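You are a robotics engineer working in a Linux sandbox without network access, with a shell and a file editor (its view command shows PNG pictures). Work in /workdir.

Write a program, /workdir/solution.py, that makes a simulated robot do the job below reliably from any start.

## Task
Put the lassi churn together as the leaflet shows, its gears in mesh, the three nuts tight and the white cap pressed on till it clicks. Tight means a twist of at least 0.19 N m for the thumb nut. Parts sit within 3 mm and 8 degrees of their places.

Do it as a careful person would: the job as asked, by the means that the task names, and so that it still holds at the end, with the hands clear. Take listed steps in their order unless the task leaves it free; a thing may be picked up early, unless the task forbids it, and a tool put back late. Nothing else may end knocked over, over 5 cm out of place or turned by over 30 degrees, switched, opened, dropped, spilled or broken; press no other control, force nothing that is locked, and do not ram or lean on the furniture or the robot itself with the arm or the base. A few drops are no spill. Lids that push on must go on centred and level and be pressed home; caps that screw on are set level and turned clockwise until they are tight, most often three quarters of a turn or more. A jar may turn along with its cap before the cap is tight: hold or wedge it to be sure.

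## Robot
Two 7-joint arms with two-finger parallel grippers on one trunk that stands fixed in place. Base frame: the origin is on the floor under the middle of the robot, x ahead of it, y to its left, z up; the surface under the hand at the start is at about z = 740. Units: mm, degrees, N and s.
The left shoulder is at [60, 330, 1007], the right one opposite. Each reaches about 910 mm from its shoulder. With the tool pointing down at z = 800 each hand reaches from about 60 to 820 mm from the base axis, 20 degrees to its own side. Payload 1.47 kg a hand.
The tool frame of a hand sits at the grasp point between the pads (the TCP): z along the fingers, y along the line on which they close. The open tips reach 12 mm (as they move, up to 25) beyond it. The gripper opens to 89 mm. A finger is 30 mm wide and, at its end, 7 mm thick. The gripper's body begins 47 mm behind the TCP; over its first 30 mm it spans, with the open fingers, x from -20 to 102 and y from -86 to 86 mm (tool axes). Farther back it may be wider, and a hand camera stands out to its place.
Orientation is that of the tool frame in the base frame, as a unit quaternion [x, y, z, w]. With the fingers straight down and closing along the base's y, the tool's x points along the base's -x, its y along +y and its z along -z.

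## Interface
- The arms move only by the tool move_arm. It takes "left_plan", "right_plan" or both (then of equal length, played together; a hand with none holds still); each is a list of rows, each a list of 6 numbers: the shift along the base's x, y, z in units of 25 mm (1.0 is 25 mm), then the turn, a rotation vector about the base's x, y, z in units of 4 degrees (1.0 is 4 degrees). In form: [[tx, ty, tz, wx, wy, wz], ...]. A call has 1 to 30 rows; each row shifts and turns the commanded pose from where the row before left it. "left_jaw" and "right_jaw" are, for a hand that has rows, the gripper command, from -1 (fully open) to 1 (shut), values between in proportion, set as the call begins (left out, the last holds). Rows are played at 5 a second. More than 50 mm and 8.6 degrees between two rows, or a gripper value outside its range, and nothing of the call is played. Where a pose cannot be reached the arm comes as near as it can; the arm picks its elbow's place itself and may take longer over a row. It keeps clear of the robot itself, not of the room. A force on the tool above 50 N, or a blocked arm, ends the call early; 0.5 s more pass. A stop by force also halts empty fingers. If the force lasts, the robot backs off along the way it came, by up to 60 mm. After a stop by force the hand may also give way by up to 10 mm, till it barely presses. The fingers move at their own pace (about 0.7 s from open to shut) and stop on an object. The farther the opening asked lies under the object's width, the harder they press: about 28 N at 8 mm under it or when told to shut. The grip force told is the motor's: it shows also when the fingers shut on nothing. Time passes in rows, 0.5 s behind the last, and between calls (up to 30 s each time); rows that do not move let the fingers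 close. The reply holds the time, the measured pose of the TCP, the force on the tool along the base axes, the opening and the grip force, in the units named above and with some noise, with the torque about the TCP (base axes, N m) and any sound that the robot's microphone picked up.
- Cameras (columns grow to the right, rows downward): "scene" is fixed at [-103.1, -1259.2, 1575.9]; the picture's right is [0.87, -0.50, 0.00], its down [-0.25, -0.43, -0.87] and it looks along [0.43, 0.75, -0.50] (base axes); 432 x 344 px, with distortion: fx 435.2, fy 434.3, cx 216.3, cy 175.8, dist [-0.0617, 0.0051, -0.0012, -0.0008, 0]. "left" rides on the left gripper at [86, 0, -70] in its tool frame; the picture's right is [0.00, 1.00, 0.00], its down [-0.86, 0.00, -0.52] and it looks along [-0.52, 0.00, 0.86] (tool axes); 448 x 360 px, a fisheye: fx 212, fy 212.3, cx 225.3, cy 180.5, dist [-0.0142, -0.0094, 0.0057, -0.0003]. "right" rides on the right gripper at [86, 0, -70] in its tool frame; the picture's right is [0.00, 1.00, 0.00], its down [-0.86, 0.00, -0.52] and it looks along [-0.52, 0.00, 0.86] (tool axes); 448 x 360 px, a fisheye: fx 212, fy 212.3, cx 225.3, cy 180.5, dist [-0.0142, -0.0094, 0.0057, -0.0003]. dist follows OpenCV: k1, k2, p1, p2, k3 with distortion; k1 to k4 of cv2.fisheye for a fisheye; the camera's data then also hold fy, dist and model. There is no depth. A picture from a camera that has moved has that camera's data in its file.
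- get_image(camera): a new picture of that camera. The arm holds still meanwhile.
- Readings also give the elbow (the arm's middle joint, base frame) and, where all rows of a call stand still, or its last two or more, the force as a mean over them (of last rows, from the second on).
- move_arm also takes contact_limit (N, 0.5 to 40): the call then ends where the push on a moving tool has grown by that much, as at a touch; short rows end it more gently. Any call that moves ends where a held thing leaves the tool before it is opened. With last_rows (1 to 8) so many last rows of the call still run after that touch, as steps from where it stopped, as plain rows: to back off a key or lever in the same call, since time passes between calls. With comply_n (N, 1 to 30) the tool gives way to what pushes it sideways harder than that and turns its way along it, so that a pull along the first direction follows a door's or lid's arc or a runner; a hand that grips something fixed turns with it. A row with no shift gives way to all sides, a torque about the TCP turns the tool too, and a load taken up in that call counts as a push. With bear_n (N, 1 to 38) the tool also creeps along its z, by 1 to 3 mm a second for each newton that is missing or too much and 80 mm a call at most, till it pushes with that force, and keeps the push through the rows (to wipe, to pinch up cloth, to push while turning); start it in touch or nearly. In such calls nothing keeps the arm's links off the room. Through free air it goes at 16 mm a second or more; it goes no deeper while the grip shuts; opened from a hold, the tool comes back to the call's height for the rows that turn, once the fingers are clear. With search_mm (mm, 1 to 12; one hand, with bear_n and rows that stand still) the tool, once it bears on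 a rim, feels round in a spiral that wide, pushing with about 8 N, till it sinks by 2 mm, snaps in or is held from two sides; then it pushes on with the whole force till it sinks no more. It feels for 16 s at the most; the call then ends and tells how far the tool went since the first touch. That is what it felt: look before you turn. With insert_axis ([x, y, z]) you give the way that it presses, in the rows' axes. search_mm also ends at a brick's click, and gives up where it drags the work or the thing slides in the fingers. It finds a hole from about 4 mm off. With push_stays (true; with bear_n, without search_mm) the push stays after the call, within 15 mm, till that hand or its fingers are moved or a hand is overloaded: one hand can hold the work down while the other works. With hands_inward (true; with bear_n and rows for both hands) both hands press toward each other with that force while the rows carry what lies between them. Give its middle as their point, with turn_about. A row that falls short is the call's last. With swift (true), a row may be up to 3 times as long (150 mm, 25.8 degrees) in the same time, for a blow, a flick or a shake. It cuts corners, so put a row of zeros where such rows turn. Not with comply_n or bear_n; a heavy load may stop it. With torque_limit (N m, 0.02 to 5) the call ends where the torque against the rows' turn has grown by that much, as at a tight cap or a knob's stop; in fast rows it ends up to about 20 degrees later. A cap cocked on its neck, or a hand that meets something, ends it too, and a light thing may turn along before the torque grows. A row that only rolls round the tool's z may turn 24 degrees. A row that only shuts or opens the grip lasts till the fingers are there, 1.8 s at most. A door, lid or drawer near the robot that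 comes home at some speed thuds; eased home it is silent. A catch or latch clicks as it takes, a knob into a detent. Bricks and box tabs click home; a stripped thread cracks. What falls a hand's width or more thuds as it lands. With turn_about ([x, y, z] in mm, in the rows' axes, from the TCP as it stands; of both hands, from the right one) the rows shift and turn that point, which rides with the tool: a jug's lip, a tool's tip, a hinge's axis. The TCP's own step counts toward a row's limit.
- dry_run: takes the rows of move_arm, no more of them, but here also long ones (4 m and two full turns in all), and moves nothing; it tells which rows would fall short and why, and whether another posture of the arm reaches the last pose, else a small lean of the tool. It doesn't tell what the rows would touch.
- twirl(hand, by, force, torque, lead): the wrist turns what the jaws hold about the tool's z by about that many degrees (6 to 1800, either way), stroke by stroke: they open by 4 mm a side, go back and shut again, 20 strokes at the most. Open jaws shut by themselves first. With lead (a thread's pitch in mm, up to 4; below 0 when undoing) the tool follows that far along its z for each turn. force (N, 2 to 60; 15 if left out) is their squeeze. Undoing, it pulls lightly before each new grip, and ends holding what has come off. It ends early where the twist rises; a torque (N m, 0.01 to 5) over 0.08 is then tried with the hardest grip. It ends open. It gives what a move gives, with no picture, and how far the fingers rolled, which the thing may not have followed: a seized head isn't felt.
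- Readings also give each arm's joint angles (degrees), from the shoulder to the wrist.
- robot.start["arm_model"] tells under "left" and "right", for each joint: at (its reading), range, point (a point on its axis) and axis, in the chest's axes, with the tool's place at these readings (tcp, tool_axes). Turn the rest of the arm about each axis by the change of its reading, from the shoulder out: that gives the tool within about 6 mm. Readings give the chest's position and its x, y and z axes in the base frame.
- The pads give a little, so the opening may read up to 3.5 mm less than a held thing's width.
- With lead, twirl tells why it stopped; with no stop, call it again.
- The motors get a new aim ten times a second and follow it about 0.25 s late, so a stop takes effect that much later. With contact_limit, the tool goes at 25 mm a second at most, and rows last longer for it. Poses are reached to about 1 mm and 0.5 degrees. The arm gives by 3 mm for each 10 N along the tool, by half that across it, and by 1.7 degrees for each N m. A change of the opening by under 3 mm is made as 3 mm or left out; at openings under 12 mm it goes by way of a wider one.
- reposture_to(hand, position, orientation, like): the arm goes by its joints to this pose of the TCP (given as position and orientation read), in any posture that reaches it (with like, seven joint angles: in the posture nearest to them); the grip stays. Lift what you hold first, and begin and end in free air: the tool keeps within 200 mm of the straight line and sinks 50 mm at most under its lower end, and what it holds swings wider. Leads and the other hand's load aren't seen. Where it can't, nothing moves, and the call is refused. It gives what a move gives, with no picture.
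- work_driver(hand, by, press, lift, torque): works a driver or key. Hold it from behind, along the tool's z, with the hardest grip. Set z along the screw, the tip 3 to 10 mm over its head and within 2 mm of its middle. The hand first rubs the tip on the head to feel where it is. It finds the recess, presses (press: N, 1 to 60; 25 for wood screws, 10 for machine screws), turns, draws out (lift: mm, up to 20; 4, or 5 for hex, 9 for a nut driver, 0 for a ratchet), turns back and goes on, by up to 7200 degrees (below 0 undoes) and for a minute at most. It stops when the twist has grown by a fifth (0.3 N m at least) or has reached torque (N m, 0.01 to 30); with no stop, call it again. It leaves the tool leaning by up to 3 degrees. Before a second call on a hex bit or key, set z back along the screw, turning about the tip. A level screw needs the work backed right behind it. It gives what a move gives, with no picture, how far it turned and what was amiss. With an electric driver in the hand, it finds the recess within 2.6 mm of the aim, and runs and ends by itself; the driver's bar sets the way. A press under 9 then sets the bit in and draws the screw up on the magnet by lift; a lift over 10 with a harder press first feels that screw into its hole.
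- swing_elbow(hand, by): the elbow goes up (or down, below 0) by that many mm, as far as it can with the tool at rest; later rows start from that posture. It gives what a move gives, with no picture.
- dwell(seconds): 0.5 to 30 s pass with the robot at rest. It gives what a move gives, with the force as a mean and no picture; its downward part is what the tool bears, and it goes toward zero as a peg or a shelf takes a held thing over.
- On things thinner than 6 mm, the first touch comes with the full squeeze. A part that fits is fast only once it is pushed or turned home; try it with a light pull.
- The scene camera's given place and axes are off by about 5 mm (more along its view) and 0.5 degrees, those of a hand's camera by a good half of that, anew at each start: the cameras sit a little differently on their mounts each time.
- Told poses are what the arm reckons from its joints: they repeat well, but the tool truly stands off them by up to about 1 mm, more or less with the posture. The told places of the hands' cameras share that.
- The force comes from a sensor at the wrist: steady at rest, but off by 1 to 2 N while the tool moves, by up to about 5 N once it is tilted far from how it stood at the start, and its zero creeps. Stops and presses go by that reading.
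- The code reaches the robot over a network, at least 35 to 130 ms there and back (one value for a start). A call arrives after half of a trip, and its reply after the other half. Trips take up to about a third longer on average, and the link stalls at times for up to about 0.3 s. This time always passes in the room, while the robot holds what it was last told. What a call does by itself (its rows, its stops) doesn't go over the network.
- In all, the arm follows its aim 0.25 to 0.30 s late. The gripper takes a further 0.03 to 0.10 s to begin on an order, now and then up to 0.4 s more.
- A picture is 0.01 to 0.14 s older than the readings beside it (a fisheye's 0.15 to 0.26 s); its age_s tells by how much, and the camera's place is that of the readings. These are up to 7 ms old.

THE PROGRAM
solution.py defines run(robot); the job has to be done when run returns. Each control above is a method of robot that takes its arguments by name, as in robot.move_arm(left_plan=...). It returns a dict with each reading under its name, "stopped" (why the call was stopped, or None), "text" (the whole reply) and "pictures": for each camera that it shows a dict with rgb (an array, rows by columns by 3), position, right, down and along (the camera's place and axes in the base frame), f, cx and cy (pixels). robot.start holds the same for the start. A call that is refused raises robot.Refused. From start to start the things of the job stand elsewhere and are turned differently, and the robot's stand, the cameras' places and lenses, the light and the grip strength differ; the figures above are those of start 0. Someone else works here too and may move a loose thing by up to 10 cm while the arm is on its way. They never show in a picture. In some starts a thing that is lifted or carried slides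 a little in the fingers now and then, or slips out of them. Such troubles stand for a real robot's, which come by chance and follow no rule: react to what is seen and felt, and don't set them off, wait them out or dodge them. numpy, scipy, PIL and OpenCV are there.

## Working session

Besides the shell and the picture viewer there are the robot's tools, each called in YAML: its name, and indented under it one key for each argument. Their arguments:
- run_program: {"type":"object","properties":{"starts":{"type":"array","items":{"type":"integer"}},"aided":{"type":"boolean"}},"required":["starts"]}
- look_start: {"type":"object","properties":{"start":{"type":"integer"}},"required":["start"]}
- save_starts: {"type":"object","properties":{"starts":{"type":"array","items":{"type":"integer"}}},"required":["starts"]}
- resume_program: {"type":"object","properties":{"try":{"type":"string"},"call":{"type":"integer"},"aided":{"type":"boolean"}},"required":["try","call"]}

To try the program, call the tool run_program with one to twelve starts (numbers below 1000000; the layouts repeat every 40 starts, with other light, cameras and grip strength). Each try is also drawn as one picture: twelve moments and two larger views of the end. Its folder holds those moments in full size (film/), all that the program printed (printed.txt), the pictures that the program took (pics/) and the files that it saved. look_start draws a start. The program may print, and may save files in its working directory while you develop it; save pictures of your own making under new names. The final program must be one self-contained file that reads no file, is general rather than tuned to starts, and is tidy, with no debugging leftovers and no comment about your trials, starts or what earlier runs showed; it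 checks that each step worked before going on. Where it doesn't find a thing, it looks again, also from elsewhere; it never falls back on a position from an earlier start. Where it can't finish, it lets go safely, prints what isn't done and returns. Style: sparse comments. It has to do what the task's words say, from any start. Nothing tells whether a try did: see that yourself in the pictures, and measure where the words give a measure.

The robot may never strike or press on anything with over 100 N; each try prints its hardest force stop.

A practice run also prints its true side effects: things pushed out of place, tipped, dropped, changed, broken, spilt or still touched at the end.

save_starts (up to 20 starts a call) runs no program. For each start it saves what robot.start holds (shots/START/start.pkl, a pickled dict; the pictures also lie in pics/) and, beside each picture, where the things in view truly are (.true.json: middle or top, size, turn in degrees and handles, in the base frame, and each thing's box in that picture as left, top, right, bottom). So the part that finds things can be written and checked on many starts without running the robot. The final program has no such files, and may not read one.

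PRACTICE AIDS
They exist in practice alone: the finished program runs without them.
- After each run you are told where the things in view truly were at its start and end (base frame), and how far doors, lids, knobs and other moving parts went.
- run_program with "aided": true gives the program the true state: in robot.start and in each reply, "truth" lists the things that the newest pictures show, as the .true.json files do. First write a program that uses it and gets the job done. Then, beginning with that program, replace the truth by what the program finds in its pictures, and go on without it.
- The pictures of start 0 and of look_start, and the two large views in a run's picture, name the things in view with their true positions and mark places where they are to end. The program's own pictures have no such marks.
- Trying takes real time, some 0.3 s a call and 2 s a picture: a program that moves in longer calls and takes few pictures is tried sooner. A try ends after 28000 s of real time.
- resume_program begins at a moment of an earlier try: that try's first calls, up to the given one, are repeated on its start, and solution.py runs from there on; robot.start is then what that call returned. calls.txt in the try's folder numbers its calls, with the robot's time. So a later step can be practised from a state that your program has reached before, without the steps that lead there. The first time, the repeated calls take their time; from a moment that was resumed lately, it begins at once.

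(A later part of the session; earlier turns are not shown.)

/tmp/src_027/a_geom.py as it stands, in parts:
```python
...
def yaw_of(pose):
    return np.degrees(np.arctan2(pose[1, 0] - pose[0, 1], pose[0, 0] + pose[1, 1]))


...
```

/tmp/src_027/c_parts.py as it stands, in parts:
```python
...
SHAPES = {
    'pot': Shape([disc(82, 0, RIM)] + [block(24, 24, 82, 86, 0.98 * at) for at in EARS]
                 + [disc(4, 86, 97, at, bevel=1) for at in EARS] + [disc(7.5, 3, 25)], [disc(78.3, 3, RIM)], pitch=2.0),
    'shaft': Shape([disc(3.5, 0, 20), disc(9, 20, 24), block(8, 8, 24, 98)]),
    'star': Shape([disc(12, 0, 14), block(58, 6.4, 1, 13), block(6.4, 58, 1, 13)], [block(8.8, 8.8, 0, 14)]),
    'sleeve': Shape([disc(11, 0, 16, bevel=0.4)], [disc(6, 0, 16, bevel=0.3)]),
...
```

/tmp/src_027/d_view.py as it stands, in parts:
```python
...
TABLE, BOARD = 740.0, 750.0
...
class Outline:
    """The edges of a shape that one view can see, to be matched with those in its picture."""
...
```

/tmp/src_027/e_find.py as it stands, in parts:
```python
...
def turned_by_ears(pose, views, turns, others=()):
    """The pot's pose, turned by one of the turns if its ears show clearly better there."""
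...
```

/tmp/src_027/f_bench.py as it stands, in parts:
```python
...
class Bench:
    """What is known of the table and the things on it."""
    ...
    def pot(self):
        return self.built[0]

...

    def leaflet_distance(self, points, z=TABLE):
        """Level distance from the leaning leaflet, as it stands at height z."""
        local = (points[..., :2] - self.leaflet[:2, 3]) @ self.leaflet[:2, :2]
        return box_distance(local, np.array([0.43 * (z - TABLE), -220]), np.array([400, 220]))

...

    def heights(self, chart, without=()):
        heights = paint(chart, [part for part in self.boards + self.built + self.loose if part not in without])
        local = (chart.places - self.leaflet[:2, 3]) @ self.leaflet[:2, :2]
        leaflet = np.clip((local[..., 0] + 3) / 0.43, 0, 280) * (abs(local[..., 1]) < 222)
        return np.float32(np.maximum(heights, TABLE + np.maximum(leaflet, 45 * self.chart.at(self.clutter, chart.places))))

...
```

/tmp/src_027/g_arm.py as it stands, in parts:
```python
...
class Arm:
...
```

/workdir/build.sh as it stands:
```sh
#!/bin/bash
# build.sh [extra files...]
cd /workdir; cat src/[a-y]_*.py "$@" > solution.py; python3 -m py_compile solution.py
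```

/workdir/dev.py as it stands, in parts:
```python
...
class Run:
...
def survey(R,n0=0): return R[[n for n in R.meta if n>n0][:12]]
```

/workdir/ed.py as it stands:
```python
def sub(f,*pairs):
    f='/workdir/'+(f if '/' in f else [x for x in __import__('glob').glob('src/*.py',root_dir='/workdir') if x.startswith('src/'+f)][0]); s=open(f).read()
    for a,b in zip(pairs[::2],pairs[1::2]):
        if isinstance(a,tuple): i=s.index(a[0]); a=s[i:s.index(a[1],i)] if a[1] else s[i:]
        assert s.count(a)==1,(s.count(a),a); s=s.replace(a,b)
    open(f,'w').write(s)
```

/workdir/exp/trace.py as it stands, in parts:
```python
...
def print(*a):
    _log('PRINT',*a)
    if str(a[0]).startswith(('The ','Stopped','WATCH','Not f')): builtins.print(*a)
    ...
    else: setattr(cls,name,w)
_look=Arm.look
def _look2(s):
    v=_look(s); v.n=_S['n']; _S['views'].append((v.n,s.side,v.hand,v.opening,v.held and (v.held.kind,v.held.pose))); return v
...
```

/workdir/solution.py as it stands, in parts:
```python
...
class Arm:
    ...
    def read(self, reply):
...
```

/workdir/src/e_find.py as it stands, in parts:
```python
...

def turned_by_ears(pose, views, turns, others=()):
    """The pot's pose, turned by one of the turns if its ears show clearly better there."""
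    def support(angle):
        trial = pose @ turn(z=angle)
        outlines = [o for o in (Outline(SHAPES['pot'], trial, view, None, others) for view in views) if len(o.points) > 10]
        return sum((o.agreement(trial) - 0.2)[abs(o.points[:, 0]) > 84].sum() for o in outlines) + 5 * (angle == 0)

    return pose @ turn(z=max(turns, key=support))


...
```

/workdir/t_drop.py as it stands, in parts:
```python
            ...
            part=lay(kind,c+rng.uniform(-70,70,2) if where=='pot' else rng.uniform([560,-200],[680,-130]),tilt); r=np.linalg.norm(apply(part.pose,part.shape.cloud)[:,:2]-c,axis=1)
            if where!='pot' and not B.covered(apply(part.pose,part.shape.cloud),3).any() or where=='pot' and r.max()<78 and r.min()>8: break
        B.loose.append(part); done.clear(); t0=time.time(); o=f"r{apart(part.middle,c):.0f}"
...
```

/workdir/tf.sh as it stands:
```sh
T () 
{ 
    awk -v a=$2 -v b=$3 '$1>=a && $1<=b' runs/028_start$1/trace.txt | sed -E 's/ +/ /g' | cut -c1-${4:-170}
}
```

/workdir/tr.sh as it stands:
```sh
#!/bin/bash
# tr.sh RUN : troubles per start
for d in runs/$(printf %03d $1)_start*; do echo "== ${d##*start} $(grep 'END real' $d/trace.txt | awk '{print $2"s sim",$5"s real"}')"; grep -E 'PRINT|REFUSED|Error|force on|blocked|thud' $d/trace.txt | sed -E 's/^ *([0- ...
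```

```bash
cd /workdir && ./build.sh && cat > lint.py <<'E'
import ast,collections
src=open('solution.py').read(); t=ast.parse(src)
loads=collections.Counter()
for n in ast.walk(t):
    if isinstance(n,ast.Name) and isinstance(n.ctx,ast.Load): loads[n.id]+=1
    if isinstance(n,ast.Attribute) and isinstance(n.ctx,ast.Load): loads[n.attr]+=1
calls=collections.defaultdict(list)
for n in ast.walk(t):
    if isinstance(n,ast.Call): calls[getattr(n.func,'id',getattr(n.func,'attr',None))].append(n)
par={c:p for p in ast.walk(t) for c in ast.iter_child_nodes(p)}
for n in ast.walk(t):
    if isinstance(n,(ast.FunctionDef,ast.ClassDef)) and not loads[n.name] and not n.name.startswith('__'): print('unused def',n.name)
    if isinstance(n,ast.Attribute) and isinstance(n.ctx,ast.Store) and not loads[n.attr]: print('unused attr',n.attr,n.lineno)
    if isinstance(n,(ast.Import,ast.ImportFrom)):
        for a in n.names:
            if not loads[(a.asname or a.name)]: print('unused import',a.name)
    if isinstance(n,ast.FunctionDef):
        used={m.id for m in ast.walk(n) if isinstance(m,ast.Name) and isinstance(m.ctx,ast.Load)}
        for a in n.args.args:
            if a.arg not in used: print('unused arg',n.name,a.arg)
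        for m in ast.walk(n):
            if isinstance(m,ast.Name) and isinstance(m.ctx,ast.Store) and m.id not in used and m.id!='_': print('unused local',n.name,m.id)
        meth=isinstance(par[n],ast.ClassDef); name=par[n].name if n.name=='__init__' else n.name
        args=[a.arg for a in n.args.args][meth:]
        for k,a in enumerate(args):
            if k>=len(args)-len(n.args.defaults):
                given=[len(c.args)>k or any(isinstance(x,ast.Starred) for x in c.args) or any(kw.arg in (a,None) for kw in c.keywords) for c in calls[name]]
                if not any(given): print('default never overridden',name,a)
                elif all(len(c.args)>k or any(kw.arg==a for kw in c.keywords) for c in calls[name]): print('default never used',name,a)
for n in t.body:
    if isinstance(n,ast.Assign):
        for m in ast.walk(n):
            if isinstance(m,ast.Name) and isinstance(m.ctx,ast.Store) and not loads[m.id]: print('unused const',m.id)
print(max(map(len,src.split('\n'))),len(src.split('\n')))
E
python lint.py; cat src/a_geom.py | head -24; grep -n "moment\|\.force" solution.py
```

```text
default never overridden turned_by_ears others
default never used Outline colour
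default never used Outline others
default never overridden leaflet_distance z
default never used covered least_radius
default never used heights without
unused arg let_go self
unused arg measure_held self
unused arg prove_tight self
unused attr moment 1284
143 2296
"""Assembles the lassi churn: shaft, whisk, deck, gears, spacers, cover, nuts, crank and cap.

Poses are 4 x 4 matrices in the base frame; lengths are in mm and angles in degrees.
"""
import contextlib
import copy
import functools
import itertools

import cv2
import numpy as np
from scipy import ndimage
from scipy.spatial import ConvexHull
from scipy.spatial.transform import Rotation

UP = np.array([0.0, 0.0, 1.0])


# ---------------------------------------------------------------- geometry

def unit(v):
    return v / (np.linalg.norm(v, axis=-1, keepdims=True) + 1e-12)


1284:        self.force, self.moment = np.array(reply[side + '_contact_force']), np.array(reply[side + '_moment'])
```

```bash
cd /workdir && python - <<'E'
from ed import sub
sub('e_',"def turned_by_ears(pose, views, turns, others=()):","def turned_by_ears(pose, views, turns):","Outline(SHAPES['pot'], trial, view, None, others)","Outline(SHAPES['pot'], trial, view)")
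sub('f_',"""    def leaflet_distance(self, points, z=TABLE):
        \"\"\"Level distance from the leaning leaflet, as it stands at height z.\"\"\"
""","""    def leaflet_distance(self, points):
        \"\"\"Level distance from the ground that the leaning leaflet covers.\"\"\"
""","np.array([0.43 * (z - TABLE), -220])","np.array([0, -220])",
"def heights(self, chart, without=()):","def heights(self, chart, without):")
sub('g_',"        self.force, self.moment = np.array(reply[side + '_contact_force']), np.array(reply[side + '_moment'])\n","")
s=open('exp/trace.py').read()
s=s.replace("_look=Arm.look\n","_read=Arm.read\ndef _read2(s,r):\n    s.force=np.array(r[s.side+'_contact_force']); return _read(s,r)\nArm.read=_read2\n_look=Arm.look\n")
open('exp/trace.py','w').write(s)
E
grep -n "covered(" src/f_bench.py | grep -oE "covered\([^)]*\)"; sed -i 's/5400/7200/' exp/watch.py; sed -n 1,104p src/d_view.py
```

```text
covered(chart.places, 45, 60)
covered(p, 4, 60)
covered(chart.places, 3, 60)
covered(places, 1, 60)
covered(self, points, margin, least_radius=0)
# ---------------------------------------------------------------- the hand's shape

# Stretches of an open finger's outline as its camera sees it: from, to, outward.
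FINGER_OUTLINE = [((-14, 44.3, -30), (-14, 44.3, 5), (0, -1, 0)), ((-10, 44.5, 10.6), (10, 44.5, 10.6), (0, 0, 1.5)),
                  ((15, 47.5, 10.9), (15, 51, 10.9), (0, 0, 1.4)), ((15, 52.2, 0), (15, 52.2, 8), (0, 1, 0))]


def tip_reach(opening):
    """How far the finger tips stand beyond the TCP."""
    return np.sqrt(55.0 ** 2 - (opening / 2 - 9) ** 2) - 30.0


def finger_boxes(opening):
    tip, inner = tip_reach(opening), opening / 2
    boxes = []
    for thick, start, end in (8, tip - 10, tip), (11, tip - 26, tip - 10), (15, tip - 42, tip - 26), (30, -47, tip - 42):
        boxes.append(((-15, inner, start), (15, inner + thick, end)))
        boxes.append(((-15, -inner - thick, start), (15, -inner, end)))
    return np.array(boxes, float)


def body_boxes(opening):
    """The fingers' links, the body, the wrist, and the camera with its arm and its plug."""
    half = 56 + 0.35 * opening
    return np.array([((-8, -half, -77), (8, -16, -33)), ((-8, 16, -77), (8, half, -33)), ((-23, -55, -77), (28, 55, -47)),
                     ((-36, -55, -150), (38, 55, -77)), ((-48, -48, -290), (48, 48, -150)), ((68, -22, -95), (104, 22, -58)),
                     ((38, -12, -135), (85, 12, -85)), ((-66, -25, -130), (-36, 25, -82))], float)


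def screening_boxes(opening):
    """What of the hand may stand in its camera's view."""
    return np.r_[finger_boxes(opening), body_boxes(opening)[:3] + [[-11, 0, 0], [11, 0, 0]]]


# ---------------------------------------------------------------- pictures

TABLE, BOARD = 740.0, 750.0
# Mean and spread of lightness, warmth and redness, all measured from the table's own.
COLOURS = {
    'table': ((0, 0, 0), (0.17, 0.04, 0.014)), 'wood': ((-0.15, 0.53, 0), (0.2, 0.08, 0.02)),
    'white': ((0.2, 0.04, 0.04), (0.25, 0.05, 0.015)), 'cream': ((0.15, 0.11, 0.03), (0.22, 0.035, 0.014)),
    'steel': ((-0.35, 0, 0.025), (0.25, 0.05, 0.018)), 'black': ((-1.3, 0.12, 0.04), (0.35, 0.16, 0.04)),
    'brown': ((-0.65, 0.68, 0.1), (0.35, 0.13, 0.03)), 'orange': ((-0.6, 1.25, 0.09), (0.4, 0.25, 0.07)),
    'brass': ((-0.6, 1.1, -0.23), (0.5, 0.28, 0.1)), 'red': ((-0.6, 0.85, 0.58), (0.4, 0.25, 0.2)),
    'green': ((-0.6, -0.1, -0.6), (0.4, 0.17, 0.22)), 'blue': ((-0.6, -0.85, 0), (0.4, 0.3, 0.07)),
    'blend': ((-0.2, 0.27, 0.005), (0.3, 0.12, 0.025)), 'glass': ((-0.15, -0.08, 0.025), (0.22, 0.05, 0.018)),
}


def shades(rgb):
    r, g, b = np.moveaxis(np.log(cv2.GaussianBlur(rgb, (0, 0), 0.6) + 6), 2, 0)
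    return np.dstack([(r + g + b) / 3, 0.905 * r - 0.015 * g - 0.89 * b, 0.66 * r - 1.12 * g + 0.46 * b])


def likeness(values, mean, spread):
    return (1 + np.square((values - np.float32(mean)) / np.float32(spread)).sum(axis=-1) / 12) ** -7.5


class Camera:
    """What is learnt about one camera: how it really sits on its mount, and its colour cast."""

    def __init__(self):
        self.mount = np.eye(4)
        self.cast = np.zeros(3, np.float32)


class View:
    """One fisheye picture, taken with the hand at pose `hand`, its fingers `opening` apart and perhaps a part in them."""

    def __init__(self, picture, camera, hand, opening, held=None):
        self.camera, self.hand, self.opening, self.held = camera, hand, opening, held
        self.told = shift(*picture['position'])
        axes = np.array([picture['right'], picture['down'], picture['along']]).T
        self.told[:3, :3] = Rotation.from_matrix(axes).as_matrix()
        self.focal = np.array([picture['f'], picture['fy']])
        self.centre = np.array([picture['cx'], picture['cy']])
        self.lens = np.r_[picture['dist'][3::-1], 1.0]
        self.rgb = cv2.GaussianBlur(np.asarray(picture['rgb'], np.float32), (0, 0), 0.6)
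        r, g, b = np.moveaxis(np.log(self.rgb + 40), 2, 0)
        self.tones = np.dstack([(r + g + b) / 3, r - g, (r + g) / 2 - b])

    @property
    def pose(self):
        return self.told @ self.camera.mount

    def moved(self, hand, opening, held=None):
        """This view as if the hand stood elsewhere."""
        view = copy.copy(self)
        view.told, view.hand, view.opening, view.held = hand @ inverse(self.hand) @ self.told, hand, opening, held
        return view

    def without(self, chart, heights):
        """This view with all blanked out that rises over the table on a chart of heights."""
        view, size, eye = copy.copy(self), self.clear.shape[::-1], self.pose[:3, 3]
        ends = self.on_plane(np.dstack(np.meshgrid(*[np.arange(0.5, count, 2) for count in size])), TABLE)
        free = [chart.at(heights, ends + share * (eye - ends)) <= TABLE + share * (eye[2] - TABLE) for share in np.linspace(0, 0.7, 16)]
        view.masks, view.clear = self.masks, self.clear * cv2.resize(np.float32(np.all(free, axis=0)), size)
        return view

    def to_pixels(self, local):
        side = np.hypot(local[..., 0], local[..., 1]) + 1e-9
        angle = np.minimum(np.arctan2(side, local[..., 2]), 1.6)
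        return local[..., :2] * (angle * np.polyval(self.lens, angle ** 2) / side)[..., None] * self.focal + self.centre
```

```bash
cd /workdir && sed -i -E 's/(covered\([a-z.]+, [0-9]+), 60\)/\1)/' src/f_bench.py && python - <<'E'
from ed import sub
sub('f_',"margin, least_radius=0):","margin):","under or by a known thing","under or by the pot, the deck or the cover","> least_radius]","> 60]")
E
grep -n "covered(" src/f_bench.py | grep -oE "covered\([^)]*\)"; sed -i 's/B.covered(apply(part.pose,part.shape.cloud),3)/B.covered(apply(part.pose,part.shape.cloud),3)/' t_drop.py
cat > t_tmp.py <<'E'
from dev import *
B=Bench(survey(Run('28:34'))); print([p.kind for p in B.loose],yaw_of(B.pot.pose))
E
timeout 200 python t_tmp.py && ./build.sh exp/trace.py exp/watch.py && python -c "import solution" && rm -rf /tmp/src_029 && cp -r src /tmp/src_029
```

```text
covered(chart.places, 45)
covered(p, 4)
covered(chart.places, 3)
covered(places, 1)
covered(self, points, margin)
['deck', 'cover', 'shaft', 'star', 'star', 'small gear', 'middle gear', 'large gear', 'spacer', 'spacer', 'spacer', 'nut', 'nut', 'nut', 'crank', 'sleeve', 'sleeve'] 167.58456433427605
```

run_program:
  starts: [130,144,154,131,152,128,135,141,149,133,127]

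```text
start 130: the program ran to its end; ended at 1660 s after 1024 calls; force stops 0; side effects: none; picture: runs/029_start130/film.png
truly, at the start (base frame, mm): churn pot middle [595.0, 110.0, 788.0], turned -90.0 degrees; whisk shaft middle [660.0, -70.0, 801.0], turned -90.0 degrees; whisk star middle [660.0, -155.0, 757.0], turned -90.0 degrees; whisk star middle [698.0, -253.0, 757.0], turned 73.0 degrees; whisk sleeve middle [420.0, -2.0, 750.0], turned 171.0 degrees; gear deck middle [669.0, 465.0, 772.0], turned -26.0 degrees; small gear middle [416.0, -292.0, 757.0], turned -106.0 degrees; middle gear middle [464.0, -129.0, 757.0], turned -130.0 degrees; large gear middle [607.0, -281.0, 776.0], turned -72.0 degrees; cover spacer middle [475.0, -41.0, 758.0], turned -107.0 degrees; cover spacer middle [360.0, -213.0, 747.0], turned 174.0 degrees; cover spacer middle [526.0, -158.0, 758.0], turned -118.0 degrees; gear cover middle [433.0, 449.0, 766.0], turned -172.0 degrees; churn crank middle [470.0, 188.0, 756.0], turned -109.0 degrees; thumb nut middle [399.0, -117.0, 757.0], turned -109.0 degrees; thumb nut middle [433.0, -223.0, 757.0], turned -28.0 degrees
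truly, at the end (base frame, mm): churn pot middle [512.0, 120.0, 788.0], turned -90.0 degrees; gear deck middle [512.0, 121.0, 841.0], turned -90.0 degrees; small gear middle [512.0, 121.0, 837.0], turned -179.0 degrees; middle gear middle [541.0, 105.0, 837.0], turned -162.0 degrees; large gear middle [513.0, 70.0, 856.0], turned -97.0 degrees; cover spacer middle [560.0, 60.0, 838.0], turned -166.0 degrees; cover spacer middle [542.0, 155.0, 838.0], turned -114.0 degrees; gear cover middle [511.0, 108.0, 854.0], turned -90.0 degrees; churn crank middle [478.0, 74.0, 881.0], turned 173.0 degrees; thumb nut middle [460.0, 101.0, 857.0], turned -116.0 degrees; thumb nut middle [543.0, 155.0, 857.0], turned -33.0 degrees; thumb nut middle [560.0, 61.0, 857.0], turned -131.0 degrees; crank cap middle [513.0, 70.0, 883.0], turned -96.0 degrees; deck board middle [550.0, 390.0, 749.0], turned -90.0 degrees
The churn is put together.

start 144: the program ran to its end; ended at 1954 s after 1170 calls; force stops 0; side effects: none; picture: runs/029_start144/film.png
truly, at the start (base frame, mm): churn pot middle [617.0, -53.0, 788.0], turned -91.0 degrees; whisk shaft middle [660.0, -220.0, 801.0], turned -90.0 degrees; whisk star middle [740.0, -308.0, 747.0], turned -168.0 degrees; whisk star middle [725.0, -414.0, 753.0], turned -92.0 degrees; whisk sleeve middle [390.0, -354.0, 758.0], turned 77.0 degrees; gear deck middle [603.0, 238.0, 772.0], turned -92.0 degrees; small gear middle [546.0, -221.0, 757.0], turned -163.0 degrees; middle gear middle [568.0, -344.0, 757.0], turned 15.0 degrees; large gear middle [604.0, -455.0, 776.0], turned -92.0 degrees; cover spacer middle [533.0, -285.0, 758.0], turned 154.0 degrees; cover spacer middle [376.0, -312.0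, 748.0], turned -149.0 degrees; cover spacer middle [598.0, -210.0, 758.0], turned 41.0 degrees; gear cover middle [419.0, 344.0, 767.0], turned 157.0 degrees; churn crank middle [371.0, 81.0, 751.0], turned -13.0 degrees; thumb nut middle [487.0, -186.0, 757.0], turned -121.0 degrees; thumb nut middle [409.0, -426.0, 757.0], turned -106.0 degrees
truly, at the end (base frame, mm): churn pot middle [601.0, -36.0, 788.0], turned -91.0 degrees; whisk shaft middle [601.0, -36.0, 795.0], turned -90.0 degrees; gear deck middle [601.0, -36.0, 841.0], turned -91.0 degrees; small gear middle [601.0, -36.0, 837.0], turned -90.0 degrees; middle gear middle [629.0, -53.0, 837.0], turned 4.0 degrees; large gear middle [600.0, -88.0, 856.0], turned -91.0 degrees; cover spacer middle [548.0, -56.0, 838.0], turned -157.0 degrees; cover spacer middle [647.0, -97.0, 838.0], turned 128.0 degrees; gear cover middle [598.0, -50.0, 854.0], turned -91.0 degrees; churn crank middle [565.0, -87.0, 881.0], turned 180.0 degrees; thumb nut middle [647.0, -97.0, 857.0], turned -134.0 degrees; thumb nut middle [548.0, -55.0, 857.0], turned -121.0 degrees; thumb nut middle [631.0, -3.0, 857.0], turned -92.0 degrees; crank cap middle [600.0, -88.0, 883.0], turned 69.0 degrees; gear board middle [545.0, -320.0, 756.0], turned -90.0 degrees; deck board middle [531.0, 240.0, 749.0], turned -92.0 degrees
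Stopped: the cap could not be fitted
Not fitted: cap.

start 154: the program ran to its end; ended at 1240 s after 545 calls; force stops 0; side effects: none; picture: runs/029_start154/film.png
truly, at the start (base frame, mm): churn pot middle [632.0, 8.0, 788.0], turned -12.0 degrees; whisk shaft middle [710.0, -170.0, 801.0], turned -90.0 degrees; whisk star middle [768.0, -258.0, 754.0], turned -144.0 degrees; whisk star middle [801.0, -376.0, 747.0], turned -14.0 degrees; whisk sleeve middle [519.0, -306.0, 758.0], turned 178.0 degrees; gear deck middle [658.0, 275.0, 772.0], turned -90.0 degrees; small gear middle [612.0, -148.0, 757.0], turned -104.0 degrees; middle gear middle [424.0, -121.0, 752.0], turned -20.0 degrees; large gear middle [659.0, -277.0, 776.0], turned -151.0 degrees; cover spacer middle [444.0, -230.0, 758.0], turned -172.0 degrees; cover spacer middle [595.0, -279.0, 758.0], turned -50.0 degrees; cover spacer middle [479.0, -114.0, 748.0], turned 119.0 degrees; gear cover middle [471.0, 369.0, 766.0], turned -98.0 degrees; churn crank middle [475.0, 185.0, 766.0], turned -159.0 degrees; thumb nut middle [661.0, -148.0, 757.0], turned 70.0 degrees; thumb nut middle [560.0, -176.0, 758.0], turned -93.0 degrees
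truly, at the end (base frame, mm): churn pot middle [517.0, 41.0, 789.0], turned -12.0 degrees; whisk shaft middle [500.0, -228.0, 757.0], turned 102.0 degrees; whisk star middle [768.0, -258.0, 754.0], turned -144.0 degrees; whisk star middle [801.0, -376.0, 747.0], turned -14.0 degrees; whisk sleeve middle [519.0, -306.0, 758.0], turned 178.0 degrees; gear deck middle [658.0, 275.0, 772.0], turned -90.0 degrees; small gear middle [612.0, -148.0, 757.0], turned -104.0 degrees; middle gear middle [424.0, -121.0, 752.0], turned -20.0 degrees; large gear middle [659.0, -277.0, 776.0], turned -151.0 degrees; cover spacer middle [444.0, -230.0, 758.0], turned -172.0 degrees; cover spacer middle [595.0, -279.0, 758.0], turned -50.0 degrees; gear cover middle [471.0, 369.0, 766.0], turned -98.0 degrees; churn crank middle [475.0, 185.0, 766.0], turned -159.0 degrees; thumb nut middle [659.0, -148.0, 757.0], turned 69.0 degrees; thumb nut middle [560.0, -176.0, 758.0], turned -93.0 degrees; thumb nut middle [530.0, -367.0, 757.0], turned -36.0 degrees
Stopped: the shaft could not be fitted
Not fitted: shaft, star, sleeve, star, deck, small gear, middle gear, large gear, spacer, spacer, spacer, cover, nut, nut, nut, crank, cap.

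start 131: the program ran to its end; ended at 1457 s after 916 calls; force stops 0; side effects: none; picture: runs/029_start131/film.png
truly, at the start (base frame, mm): churn pot middle [588.0, 115.0, 788.0], turned -85.0 degrees; whisk shaft middle [660.0, -70.0, 801.0], turned -90.0 degrees; whisk star middle [754.0, -215.0, 747.0], turned -14.0 degrees; whisk star middle [660.0, -255.0, 757.0], turned -90.0 degrees; whisk sleeve middle [594.0, -47.0, 758.0], turned -140.0 degrees; gear deck middle [619.0, 400.0, 772.0], turned -91.0 degrees; small gear middle [380.0, -228.0, 755.0], turned 52.0 degrees; middle gear middle [612.0, -123.0, 757.0], turned 60.0 degrees; large gear middle [531.0, -235.0, 776.0], turned 86.0 degrees; cover spacer middle [444.0, -186.0, 758.0], turned 155.0 degrees; cover spacer middle [543.0, -89.0, 758.0], turned 20.0 degrees; cover spacer middle [404.0, -158.0, 758.0], turned 75.0 degrees; gear cover middle [432.0, 500.0, 766.0], turned -71.0 degrees; churn crank middle [450.0, 325.0, 769.0], turned -91.0 degrees; thumb nut middle [484.0, -72.0, 757.0], turned 145.0 degrees; thumb nut middle [437.0, -302.0, 757.0], turned 26.0 degrees
truly, at the end (base frame, mm): churn pot middle [542.0, 90.0, 788.0], turned -84.0 degrees; gear deck middle [543.0, 90.0, 841.0], turned -84.0 degrees; small gear middle [543.0, 90.0, 837.0], turned 5.0 degrees; middle gear middle [573.0, 76.0, 837.0], turned 87.0 degrees; large gear middle [548.0, 39.0, 856.0], turned 66.0 degrees; cover spacer middle [570.0, 126.0, 838.0], turned 11.0 degrees; gear cover middle [542.0, 76.0, 854.0], turned -85.0 degrees; churn crank middle [516.0, 53.0, 881.0], turned 156.0 degrees; thumb nut middle [569.0, 126.0, 857.0], turned -151.0 degrees; thumb nut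 middle [596.0, 35.0, 857.0], turned 24.0 degrees; thumb nut middle [493.0, 64.0, 857.0], turned 97.0 degrees; deck board middle [547.0, 400.0, 749.0], turned -91.0 degrees
The churn is put together.

start 152: the program ran to its end; ended at 1446 s after 913 calls; force stops 0; side effects: none; picture: runs/029_start152/film.png
truly, at the start (base frame, mm): churn pot middle [597.0, -2.0, 788.0], turned -90.0 degrees; whisk shaft middle [660.0, -170.0, 801.0], turned -90.0 degrees; whisk star middle [731.0, -275.0, 747.0], turned 44.0 degrees; whisk star middle [735.0, -386.0, 747.0], turned 145.0 degrees; whisk sleeve middle [394.0, -230.0, 758.0], turned -9.0 degrees; gear deck middle [601.0, 314.0, 772.0], turned -91.0 degrees; small gear middle [500.0, -168.0, 757.0], turned 83.0 degrees; middle gear middle [580.0, -250.0, 757.0], turned -90.0 degrees; large gear middle [573.0, -319.0, 776.0], turned -86.0 degrees; cover spacer middle [481.0, -244.0, 758.0], turned 23.0 degrees; cover spacer middle [510.0, -379.0, 758.0], turned 82.0 degrees; cover spacer middle [403.0, -380.0, 758.0], turned 90.0 degrees; gear cover middle [398.0, 340.0, 765.0], turned -120.0 degrees; churn crank middle [413.0, 56.0, 756.0], turned 83.0 degrees; thumb nut middle [386.0, -120.0, 749.0], turned -72.0 degrees; thumb nut middle [448.0, -127.0, 757.0], turned -116.0 degrees
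truly, at the end (base frame, mm): churn pot middle [611.0, 5.0, 788.0], turned -91.0 degrees; whisk shaft middle [611.0, 5.0, 795.0], turned -92.0 degrees; gear deck middle [611.0, 5.0, 841.0], turned -91.0 degrees; small gear middle [611.0, 5.0, 837.0], turned 178.0 degrees; middle gear middle [639.0, -11.0, 837.0], turned -69.0 degrees; large gear middle [610.0, -45.0, 856.0], turned -80.0 degrees; cover spacer middle [642.0, 39.0, 838.0], turned 7.0 degrees; cover spacer middle [559.0, -14.0, 838.0], turned 91.0 degrees; gear cover middle [609.0, -8.0, 854.0], turned -91.0 degrees; churn crank middle [576.0, -52.0, 881.0], turned -170.0 degrees; thumb nut middle [559.0, -14.0, 857.0], turned -86.0 degrees; thumb nut middle [658.0, -55.0, 857.0], turned -129.0 degrees; thumb nut middle [641.0, 39.0, 857.0], turned 54.0 degrees; crank cap middle [610.0, -45.0, 883.0], turned -156.0 degrees; deck board middle [529.0, 315.0, 749.0], turned -91.0 degrees; gear board middle [545.0, -270.0, 756.0], turned -90.0 degrees
The churn is put together.

start 128: the program ran to its end; ended at 1416 s after 886 calls; force stops 0; side effects: none; picture: runs/029_start128/film.png
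truly, at the start (base frame, mm): churn pot middle [550.0, -42.0, 788.0], turned -92.0 degrees; whisk shaft middle [610.0, -220.0, 801.0], turned -90.0 degrees; whisk star middle [698.0, -387.0, 747.0], turned 128.0 degrees; whisk star middle [610.0, -405.0, 757.0], turned -90.0 degrees; whisk sleeve middle [534.0, -372.0, 758.0], turned 111.0 degrees; gear deck middle [556.0, 269.0, 772.0], turned -90.0 degrees; small gear middle [330.0, -261.0, 755.0], turned -34.0 degrees; middle gear middle [494.0, -310.0, 757.0], turned -150.0 degrees; large gear middle [483.0, -444.0, 776.0], turned 144.0 degrees; cover spacer middle [412.0, -371.0, 758.0], turned 150.0 degrees; cover spacer middle [434.0, -167.0, 748.0], turned -156.0 degrees; cover spacer middle [562.0, -191.0, 758.0], turned 128.0 degrees; gear cover middle [395.0, 344.0, 766.0], turned -90.0 degrees; churn crank middle [381.0, -56.0, 756.0], turned -74.0 degrees; thumb nut middle [513.0, -238.0, 757.0], turned 58.0 degrees; thumb nut middle [347.0, -329.0, 757.0], turned -90.0 degrees
truly, at the end (base frame, mm): churn pot middle [550.0, -42.0, 788.0], turned -93.0 degrees; gear deck middle [551.0, -41.0, 841.0], turned -93.0 degrees; small gear middle [551.0, -41.0, 837.0], turned -3.0 degrees; middle gear middle [579.0, -59.0, 837.0], turned -162.0 degrees; large gear middle [549.0, -92.0, 856.0], turned 176.0 degrees; cover spacer middle [583.0, -9.0, 838.0], turned 164.0 degrees; cover spacer middle [498.0, -59.0, 838.0], turned -162.0 degrees; cover spacer middle [596.0, -104.0, 838.0], turned -152.0 degrees; gear cover middle [548.0, -54.0, 854.0], turned -93.0 degrees; churn crank middle [514.0, -90.0, 881.0], turned 176.0 degrees; thumb nut middle [583.0, -9.0, 857.0], turned 45.0 degrees; thumb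 nut middle [596.0, -104.0, 857.0], turned -95.0 degrees; thumb nut middle [498.0, -59.0, 857.0], turned 163.0 degrees; gear board middle [495.0, -320.0, 756.0], turned -90.0 degrees; deck board middle [484.0, 269.0, 749.0], turned -90.0 degrees
The churn is put together.

start 135: the program ran to its end; ended at 1618 s after 985 calls; force stops 0; side effects: none; picture: runs/029_start135/film.png
truly, at the start (base frame, mm): churn pot middle [633.0, 20.0, 788.0], turned -92.0 degrees; whisk shaft middle [710.0, -170.0, 801.0], turned -90.0 degrees; whisk star middle [794.0, -280.0, 747.0], turned 50.0 degrees; whisk star middle [798.0, -394.0, 747.0], turned -144.0 degrees; whisk sleeve middle [662.0, -167.0, 758.0], turned 32.0 degrees; gear deck middle [672.0, 290.0, 772.0], turned -90.0 degrees; small gear middle [481.0, -405.0, 757.0], turned -45.0 degrees; middle gear middle [620.0, -299.0, 757.0], turned 79.0 degrees; large gear middle [610.0, -397.0, 776.0], turned 26.0 degrees; cover spacer middle [538.0, -258.0, 758.0], turned -175.0 degrees; cover spacer middle [447.0, -314.0, 758.0], turned -39.0 degrees; cover spacer middle [620.0, -128.0, 758.0], turned 4.0 degrees; gear cover middle [481.0, 348.0, 766.0], turned -88.0 degrees; churn crank middle [439.0, 87.0, 756.0], turned 18.0 degrees; thumb nut middle [466.0, -118.0, 751.0], turned -30.0 degrees; thumb nut middle [542.0, -404.0, 757.0], turned -10.0 degrees
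truly, at the end (base frame, mm): churn pot middle [608.0, 7.0, 788.0], turned -92.0 degrees; gear deck middle [609.0, 7.0, 841.0], turned -92.0 degrees; small gear middle [609.0, 7.0, 837.0], turned -2.0 degrees; middle gear middle [637.0, -10.0, 837.0], turned 109.0 degrees; large gear middle [607.0, -44.0, 856.0], turned -21.0 degrees; cover spacer middle [640.0, 40.0, 838.0], turned -175.0 degrees; cover spacer middle [556.0, -10.0, 838.0], turned -38.0 degrees; cover spacer middle [655.0, -55.0, 838.0], turned 88.0 degrees; gear cover middle [607.0, -6.0, 854.0], turned -92.0 degrees; churn crank middle [575.0, -32.0, 881.0], turned 159.0 degrees; thumb nut middle [556.0, -11.0, 857.0], turned -65.0 degrees; thumb nut middle [640.0, 40.0, 857.0], turned -26.0 degrees; thumb nut middle [654.0, -55.0, 857.0], turned -56.0 degrees; crank cap middle [607.0, -44.0, 883.0], turned -15.0 degrees; deck board middle [600.0, 290.0, 749.0], turned -90.0 degrees
The churn is put together.

start 141: the program ran to its end; ended at 1750 s after 1037 calls; force stops 0; side effects: none; picture: runs/029_start141/film.png
truly, at the start (base frame, mm): churn pot middle [731.0, 114.0, 788.0], turned -96.0 degrees; whisk shaft middle [810.0, -70.0, 801.0], turned -90.0 degrees; whisk star middle [907.0, -239.0, 747.0], turned 82.0 degrees; whisk star middle [803.0, -269.0, 757.0], turned 96.0 degrees; whisk sleeve middle [565.0, -174.0, 758.0], turned 159.0 degrees; gear deck middle [758.0, 392.0, 772.0], turned -89.0 degrees; small gear middle [526.0, -116.0, 753.0], turned 149.0 degrees; middle gear middle [700.0, -169.0, 757.0], turned -61.0 degrees; large gear middle [717.0, -270.0, 776.0], turned 31.0 degrees; cover spacer middle [578.0, -222.0, 758.0], turned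 -88.0 degrees; cover spacer middle [543.0, -47.0, 758.0], turned 89.0 degrees; gear cover middle [540.0, 505.0, 762.0], turned -68.0 degrees; churn crank middle [560.0, 205.0, 756.0], turned 21.0 degrees; thumb nut middle [545.0, -293.0, 757.0], turned -73.0 degrees; thumb nut middle [642.0, -274.0, 757.0], turned 125.0 degrees; thumb nut middle [657.0, -56.0, 757.0], turned -21.0 degrees
truly, at the end (base frame, mm): churn pot middle [616.0, 69.0, 788.0], turned -97.0 degrees; gear deck middle [616.0, 69.0, 841.0], turned -97.0 degrees; small gear middle [615.0, 69.0, 837.0], turned 173.0 degrees; middle gear middle [642.0, 49.0, 837.0], turned -48.0 degrees; large gear middle [609.0, 19.0, 856.0], turned -7.0 degrees; cover spacer middle [650.0, 99.0, 838.0], turned 8.0 degrees; cover spacer middle [656.0, 3.0, 838.0], turned -152.0 degrees; gear cover middle [612.0, 56.0, 854.0], turned -98.0 degrees; churn crank middle [575.0, 22.0, 881.0], turned 173.0 degrees; thumb nut middle [650.0, 99.0, 857.0], turned 107.0 degrees; thumb nut middle [656.0, 3.0, 857.0], turned -34.0 degrees; crank cap middle [609.0, 19.0, 883.0], turned -107.0 degrees
The churn is put together.

start 149: the program ran to its end; ended at 791 s after 523 calls; force stops 0; side effects: none; picture: runs/029_start149/film.png
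truly, at the start (base frame, mm): churn pot middle [710.0, 162.0, 788.0], turned -95.0 degrees; whisk shaft middle [753.0, -26.0, 801.0], turned -91.0 degrees; whisk star middle [829.0, -124.0, 747.0], turned -59.0 degrees; whisk star middle [832.0, -216.0, 747.0], turned -63.0 degrees; whisk sleeve middle [542.0, -116.0, 758.0], turned -115.0 degrees; gear deck middle [720.0, 438.0, 772.0], turned -90.0 degrees; small gear middle [531.0, 10.0, 757.0], turned 42.0 degrees; middle gear middle [619.0, -98.0, 757.0], turned 109.0 degrees; large gear middle [501.0, -214.0, 776.0], turned -51.0 degrees; cover spacer middle [594.0, 16.0, 758.0], turned 100.0 degrees; cover spacer middle [680.0, -228.0, 758.0], turned -120.0 degrees; cover spacer middle [635.0, -249.0, 758.0], turned 103.0 degrees; gear cover middle [550.0, 525.0, 766.0], turned -1.0 degrees; churn crank middle [554.0, 356.0, 766.0], turned 153.0 degrees; thumb nut middle [483.0, -53.0, 757.0], turned -178.0 degrees; thumb nut middle [639.0, -173.0, 757.0], turned 85.0 degrees
truly, at the end (base frame, mm): churn pot middle [563.0, 128.0, 788.0], turned -94.0 degrees; whisk shaft middle [563.0, 128.0, 795.0], turned -96.0 degrees; whisk star middle [563.0, 128.0, 807.0], turned -97.0 degrees; gear deck middle [564.0, 128.0, 841.0], turned -94.0 degrees; small gear middle [531.0, 10.0, 757.0], turned 42.0 degrees; middle gear middle [619.0, -98.0, 757.0], turned 109.0 degrees; large gear middle [501.0, -214.0, 776.0], turned -51.0 degrees; cover spacer middle [594.0, 16.0, 758.0], turned 100.0 degrees; cover spacer middle [680.0, -228.0, 758.0], turned -120.0 degrees; cover spacer middle [635.0, -249.0, 758.0], turned 103.0 degrees; gear cover middle [550.0, 525.0, 766.0], turned -1.0 degrees; churn crank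 middle [554.0, 356.0, 766.0], turned 153.0 degrees; thumb nut middle [483.0, -53.0, 757.0], turned -178.0 degrees; thumb nut middle [639.0, -173.0, 757.0], turned 85.0 degrees; thumb nut middle [585.0, -240.0, 757.0], turned 148.0 degrees; crank cap middle [627.0, -27.0, 758.0], turned -112.0 degrees
Stopped: the small gear could not be fitted
Not fitted: small gear, middle gear, large gear, spacer, spacer, spacer, cover, nut, nut, nut, crank, cap.

start 133: the program ran to its end; ended at 1444 s after 911 calls; force stops 0; side effects: none; picture: runs/029_start133/film.png
truly, at the start (base frame, mm): churn pot middle [543.0, 60.0, 788.0], turned -89.0 degrees; whisk shaft middle [610.0, -120.0, 801.0], turned -90.0 degrees; whisk star middle [680.0, -253.0, 752.0], turned -161.0 degrees; whisk star middle [609.0, -344.0, 757.0], turned -73.0 degrees; whisk sleeve middle [364.0, -253.0, 758.0], turned 62.0 degrees; gear deck middle [549.0, 402.0, 772.0], turned -101.0 degrees; small gear middle [361.0, -64.0, 753.0], turned 103.0 degrees; middle gear middle [512.0, -207.0, 757.0], turned 3.0 degrees; large gear middle [523.0, -126.0, 776.0], turned 97.0 degrees; cover spacer middle [469.0, -124.0, 758.0], turned -86.0 degrees; cover spacer middle [344.0, -167.0, 758.0], turned -91.0 degrees; cover spacer middle [325.0, -125.0, 748.0], turned -81.0 degrees; gear cover middle [340.0, 458.0, 763.0], turned -38.0 degrees; churn crank middle [369.0, 142.0, 751.0], turned 10.0 degrees; thumb nut middle [425.0, -291.0, 757.0], turned 100.0 degrees; thumb nut middle [329.0, -354.0, 751.0], turned -72.0 degrees
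truly, at the end (base frame, mm): churn pot middle [542.0, 60.0, 788.0], turned -90.0 degrees; gear deck middle [542.0, 61.0, 841.0], turned -91.0 degrees; small gear middle [542.0, 61.0, 837.0], turned -179.0 degrees; middle gear middle [571.0, 44.0, 837.0], turned -69.0 degrees; large gear middle [541.0, 10.0, 856.0], turned 77.0 degrees; cover spacer middle [573.0, 95.0, 838.0], turned -101.0 degrees; cover spacer middle [490.0, 42.0, 838.0], turned -71.0 degrees; gear cover middle [540.0, 48.0, 854.0], turned -91.0 degrees; churn crank middle [575.0, 3.0, 881.0], turned -12.0 degrees; thumb nut middle [573.0, 94.0, 857.0], turned 92.0 degrees; thumb nut middle [490.0, 41.0, 857.0], turned -108.0 degrees; thumb nut middle [589.0, 0.0, 857.0], turned -130.0 degrees; crank cap middle [541.0, 10.0, 883.0], turned 98.0 degrees; deck board middle [481.0, 337.0, 749.0], turned -90.0 degrees; gear board middle [495.0, -220.0, 756.0], turned -90.0 degrees
The churn is put together.

start 127: the program ran to its end; ended at 1491 s after 917 calls; force stops 0; side effects: none; picture: runs/029_start127/film.png
truly, at the start (base frame, mm): churn pot middle [611.0, 63.0, 788.0], turned -94.0 degrees; whisk shaft middle [660.0, -120.0, 801.0], turned -90.0 degrees; whisk star middle [690.0, -228.0, 757.0], turned -31.0 degrees; whisk star middle [741.0, -341.0, 747.0], turned 48.0 degrees; whisk sleeve middle [452.0, -52.0, 750.0], turned -9.0 degrees; gear deck middle [676.0, 423.0, 772.0], turned -51.0 degrees; small gear middle [386.0, -245.0, 757.0], turned 140.0 degrees; middle gear middle [410.0, -328.0, 757.0], turned -103.0 degrees; large gear middle [584.0, -250.0, 776.0], turned 92.0 degrees; cover spacer middle [455.0, -108.0, 758.0], turned 169.0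 degrees; cover spacer middle [370.0, -152.0, 747.0], turned -111.0 degrees; cover spacer middle [563.0, -113.0, 758.0], turned -10.0 degrees; gear cover middle [423.0, 291.0, 761.0], turned 17.0 degrees; churn crank middle [454.0, 48.0, 756.0], turned 51.0 degrees; thumb nut middle [519.0, -81.0, 757.0], turned 52.0 degrees; thumb nut middle [482.0, -332.0, 757.0], turned 103.0 degrees
truly, at the end (base frame, mm): churn pot middle [584.0, 36.0, 788.0], turned -95.0 degrees; gear deck middle [584.0, 36.0, 841.0], turned -95.0 degrees; small gear middle [584.0, 36.0, 837.0], turned 177.0 degrees; middle gear middle [611.0, 17.0, 837.0], turned -137.0 degrees; large gear middle [580.0, -15.0, 856.0], turned 139.0 degrees; cover spacer middle [627.0, -28.0, 838.0], turned -146.0 degrees; cover spacer middle [616.0, 67.0, 838.0], turned 1.0 degrees; gear cover middle [581.0, 23.0, 854.0], turned -95.0 degrees; churn crank middle [554.0, 7.0, 881.0], turned 139.0 degrees; thumb nut middle [627.0, -28.0, 857.0], turned 51.0 degrees; thumb nut middle [616.0, 67.0, 857.0], turned 84.0 degrees; thumb nut middle [530.0, 20.0, 857.0], turned -128.0 degrees; crank cap middle [580.0, -15.0, 883.0], turned 34.0 degrees; deck board middle [550.0, 340.0, 749.0], turned -90.0 degrees
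The churn is put together.
```

```bash
cd /workdir && sed -i 's/028/029/' tf.sh; cat tf.sh; ./tr.sh 29 | cut -c1-220 | head -150
```

```text
T () 
{ 
    awk -v a=$2 -v b=$3 '$1>=a && $1<=b' runs/029_start$1/trace.txt | sed -E 's/ +/ /g' | cut -c1-${4:-170}
}
== 127 1491s sim 2599s real
  761 > move_arm {} heard: thud | stopped in row 10 (right hand): the held thing left the tool
  762 nut: the nut slipped out of the fingers
  917 The churn is put together.
== 128 1416s sim 2703s real
  886 The churn is put together.
== 130 1660s sim 2859s real
  478 spacer: the spacer is no longer where it was
  879 crank: the crank has slid in the fingers
  1024 The churn is put together.
== 131 1457s sim 2596s real
  237 deck: the deck slipped out of the fingers
  537 cover: the cover slipped out of the fingers
  589 nut: the nut slipped out of the fingers
  916 The churn is put together.
== 133 1444s sim 2898s real
  245 small gear: the fingers missed the small gear x2
  911 The churn is put together.
== 135 1618s sim 2875s real
  124 > move_arm {} heard: thud | stopped in row 20 (right hand): the held thing left the tool
  125 star: the star slipped out of the fingers
  209 star: the star is no longer where it was
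  670 nut: the nut slipped out of the fingers
  985 The churn is put together.
== 141 1750s sim 3108s real
  59 shaft: the pot is no longer where it was
  104 shaft: the pot has been moved
  1037 The churn is put together.
== 144 1954s sim 3223s real
  956 cap: the cap does not click
  1169 cap: the left arm was held up on its way
  1169 Stopped: the cap could not be fitted
  1170 
== 149 791s sim 1040s real
  326 small gear: the small gear is no longer where it was x16
  521 Stopped: the small gear could not be fitted
  523 
== 152 1446s sim 2763s real
  122 shaft: the churn has been moved
  913 The churn is put together.
== 154 1240s sim 1905s real
  62 shaft: the shaft slipped out of the fingers
  543 shaft: the shaft is not to be seen
  543 Stopped: the shaft could not be fitted
  545 
```

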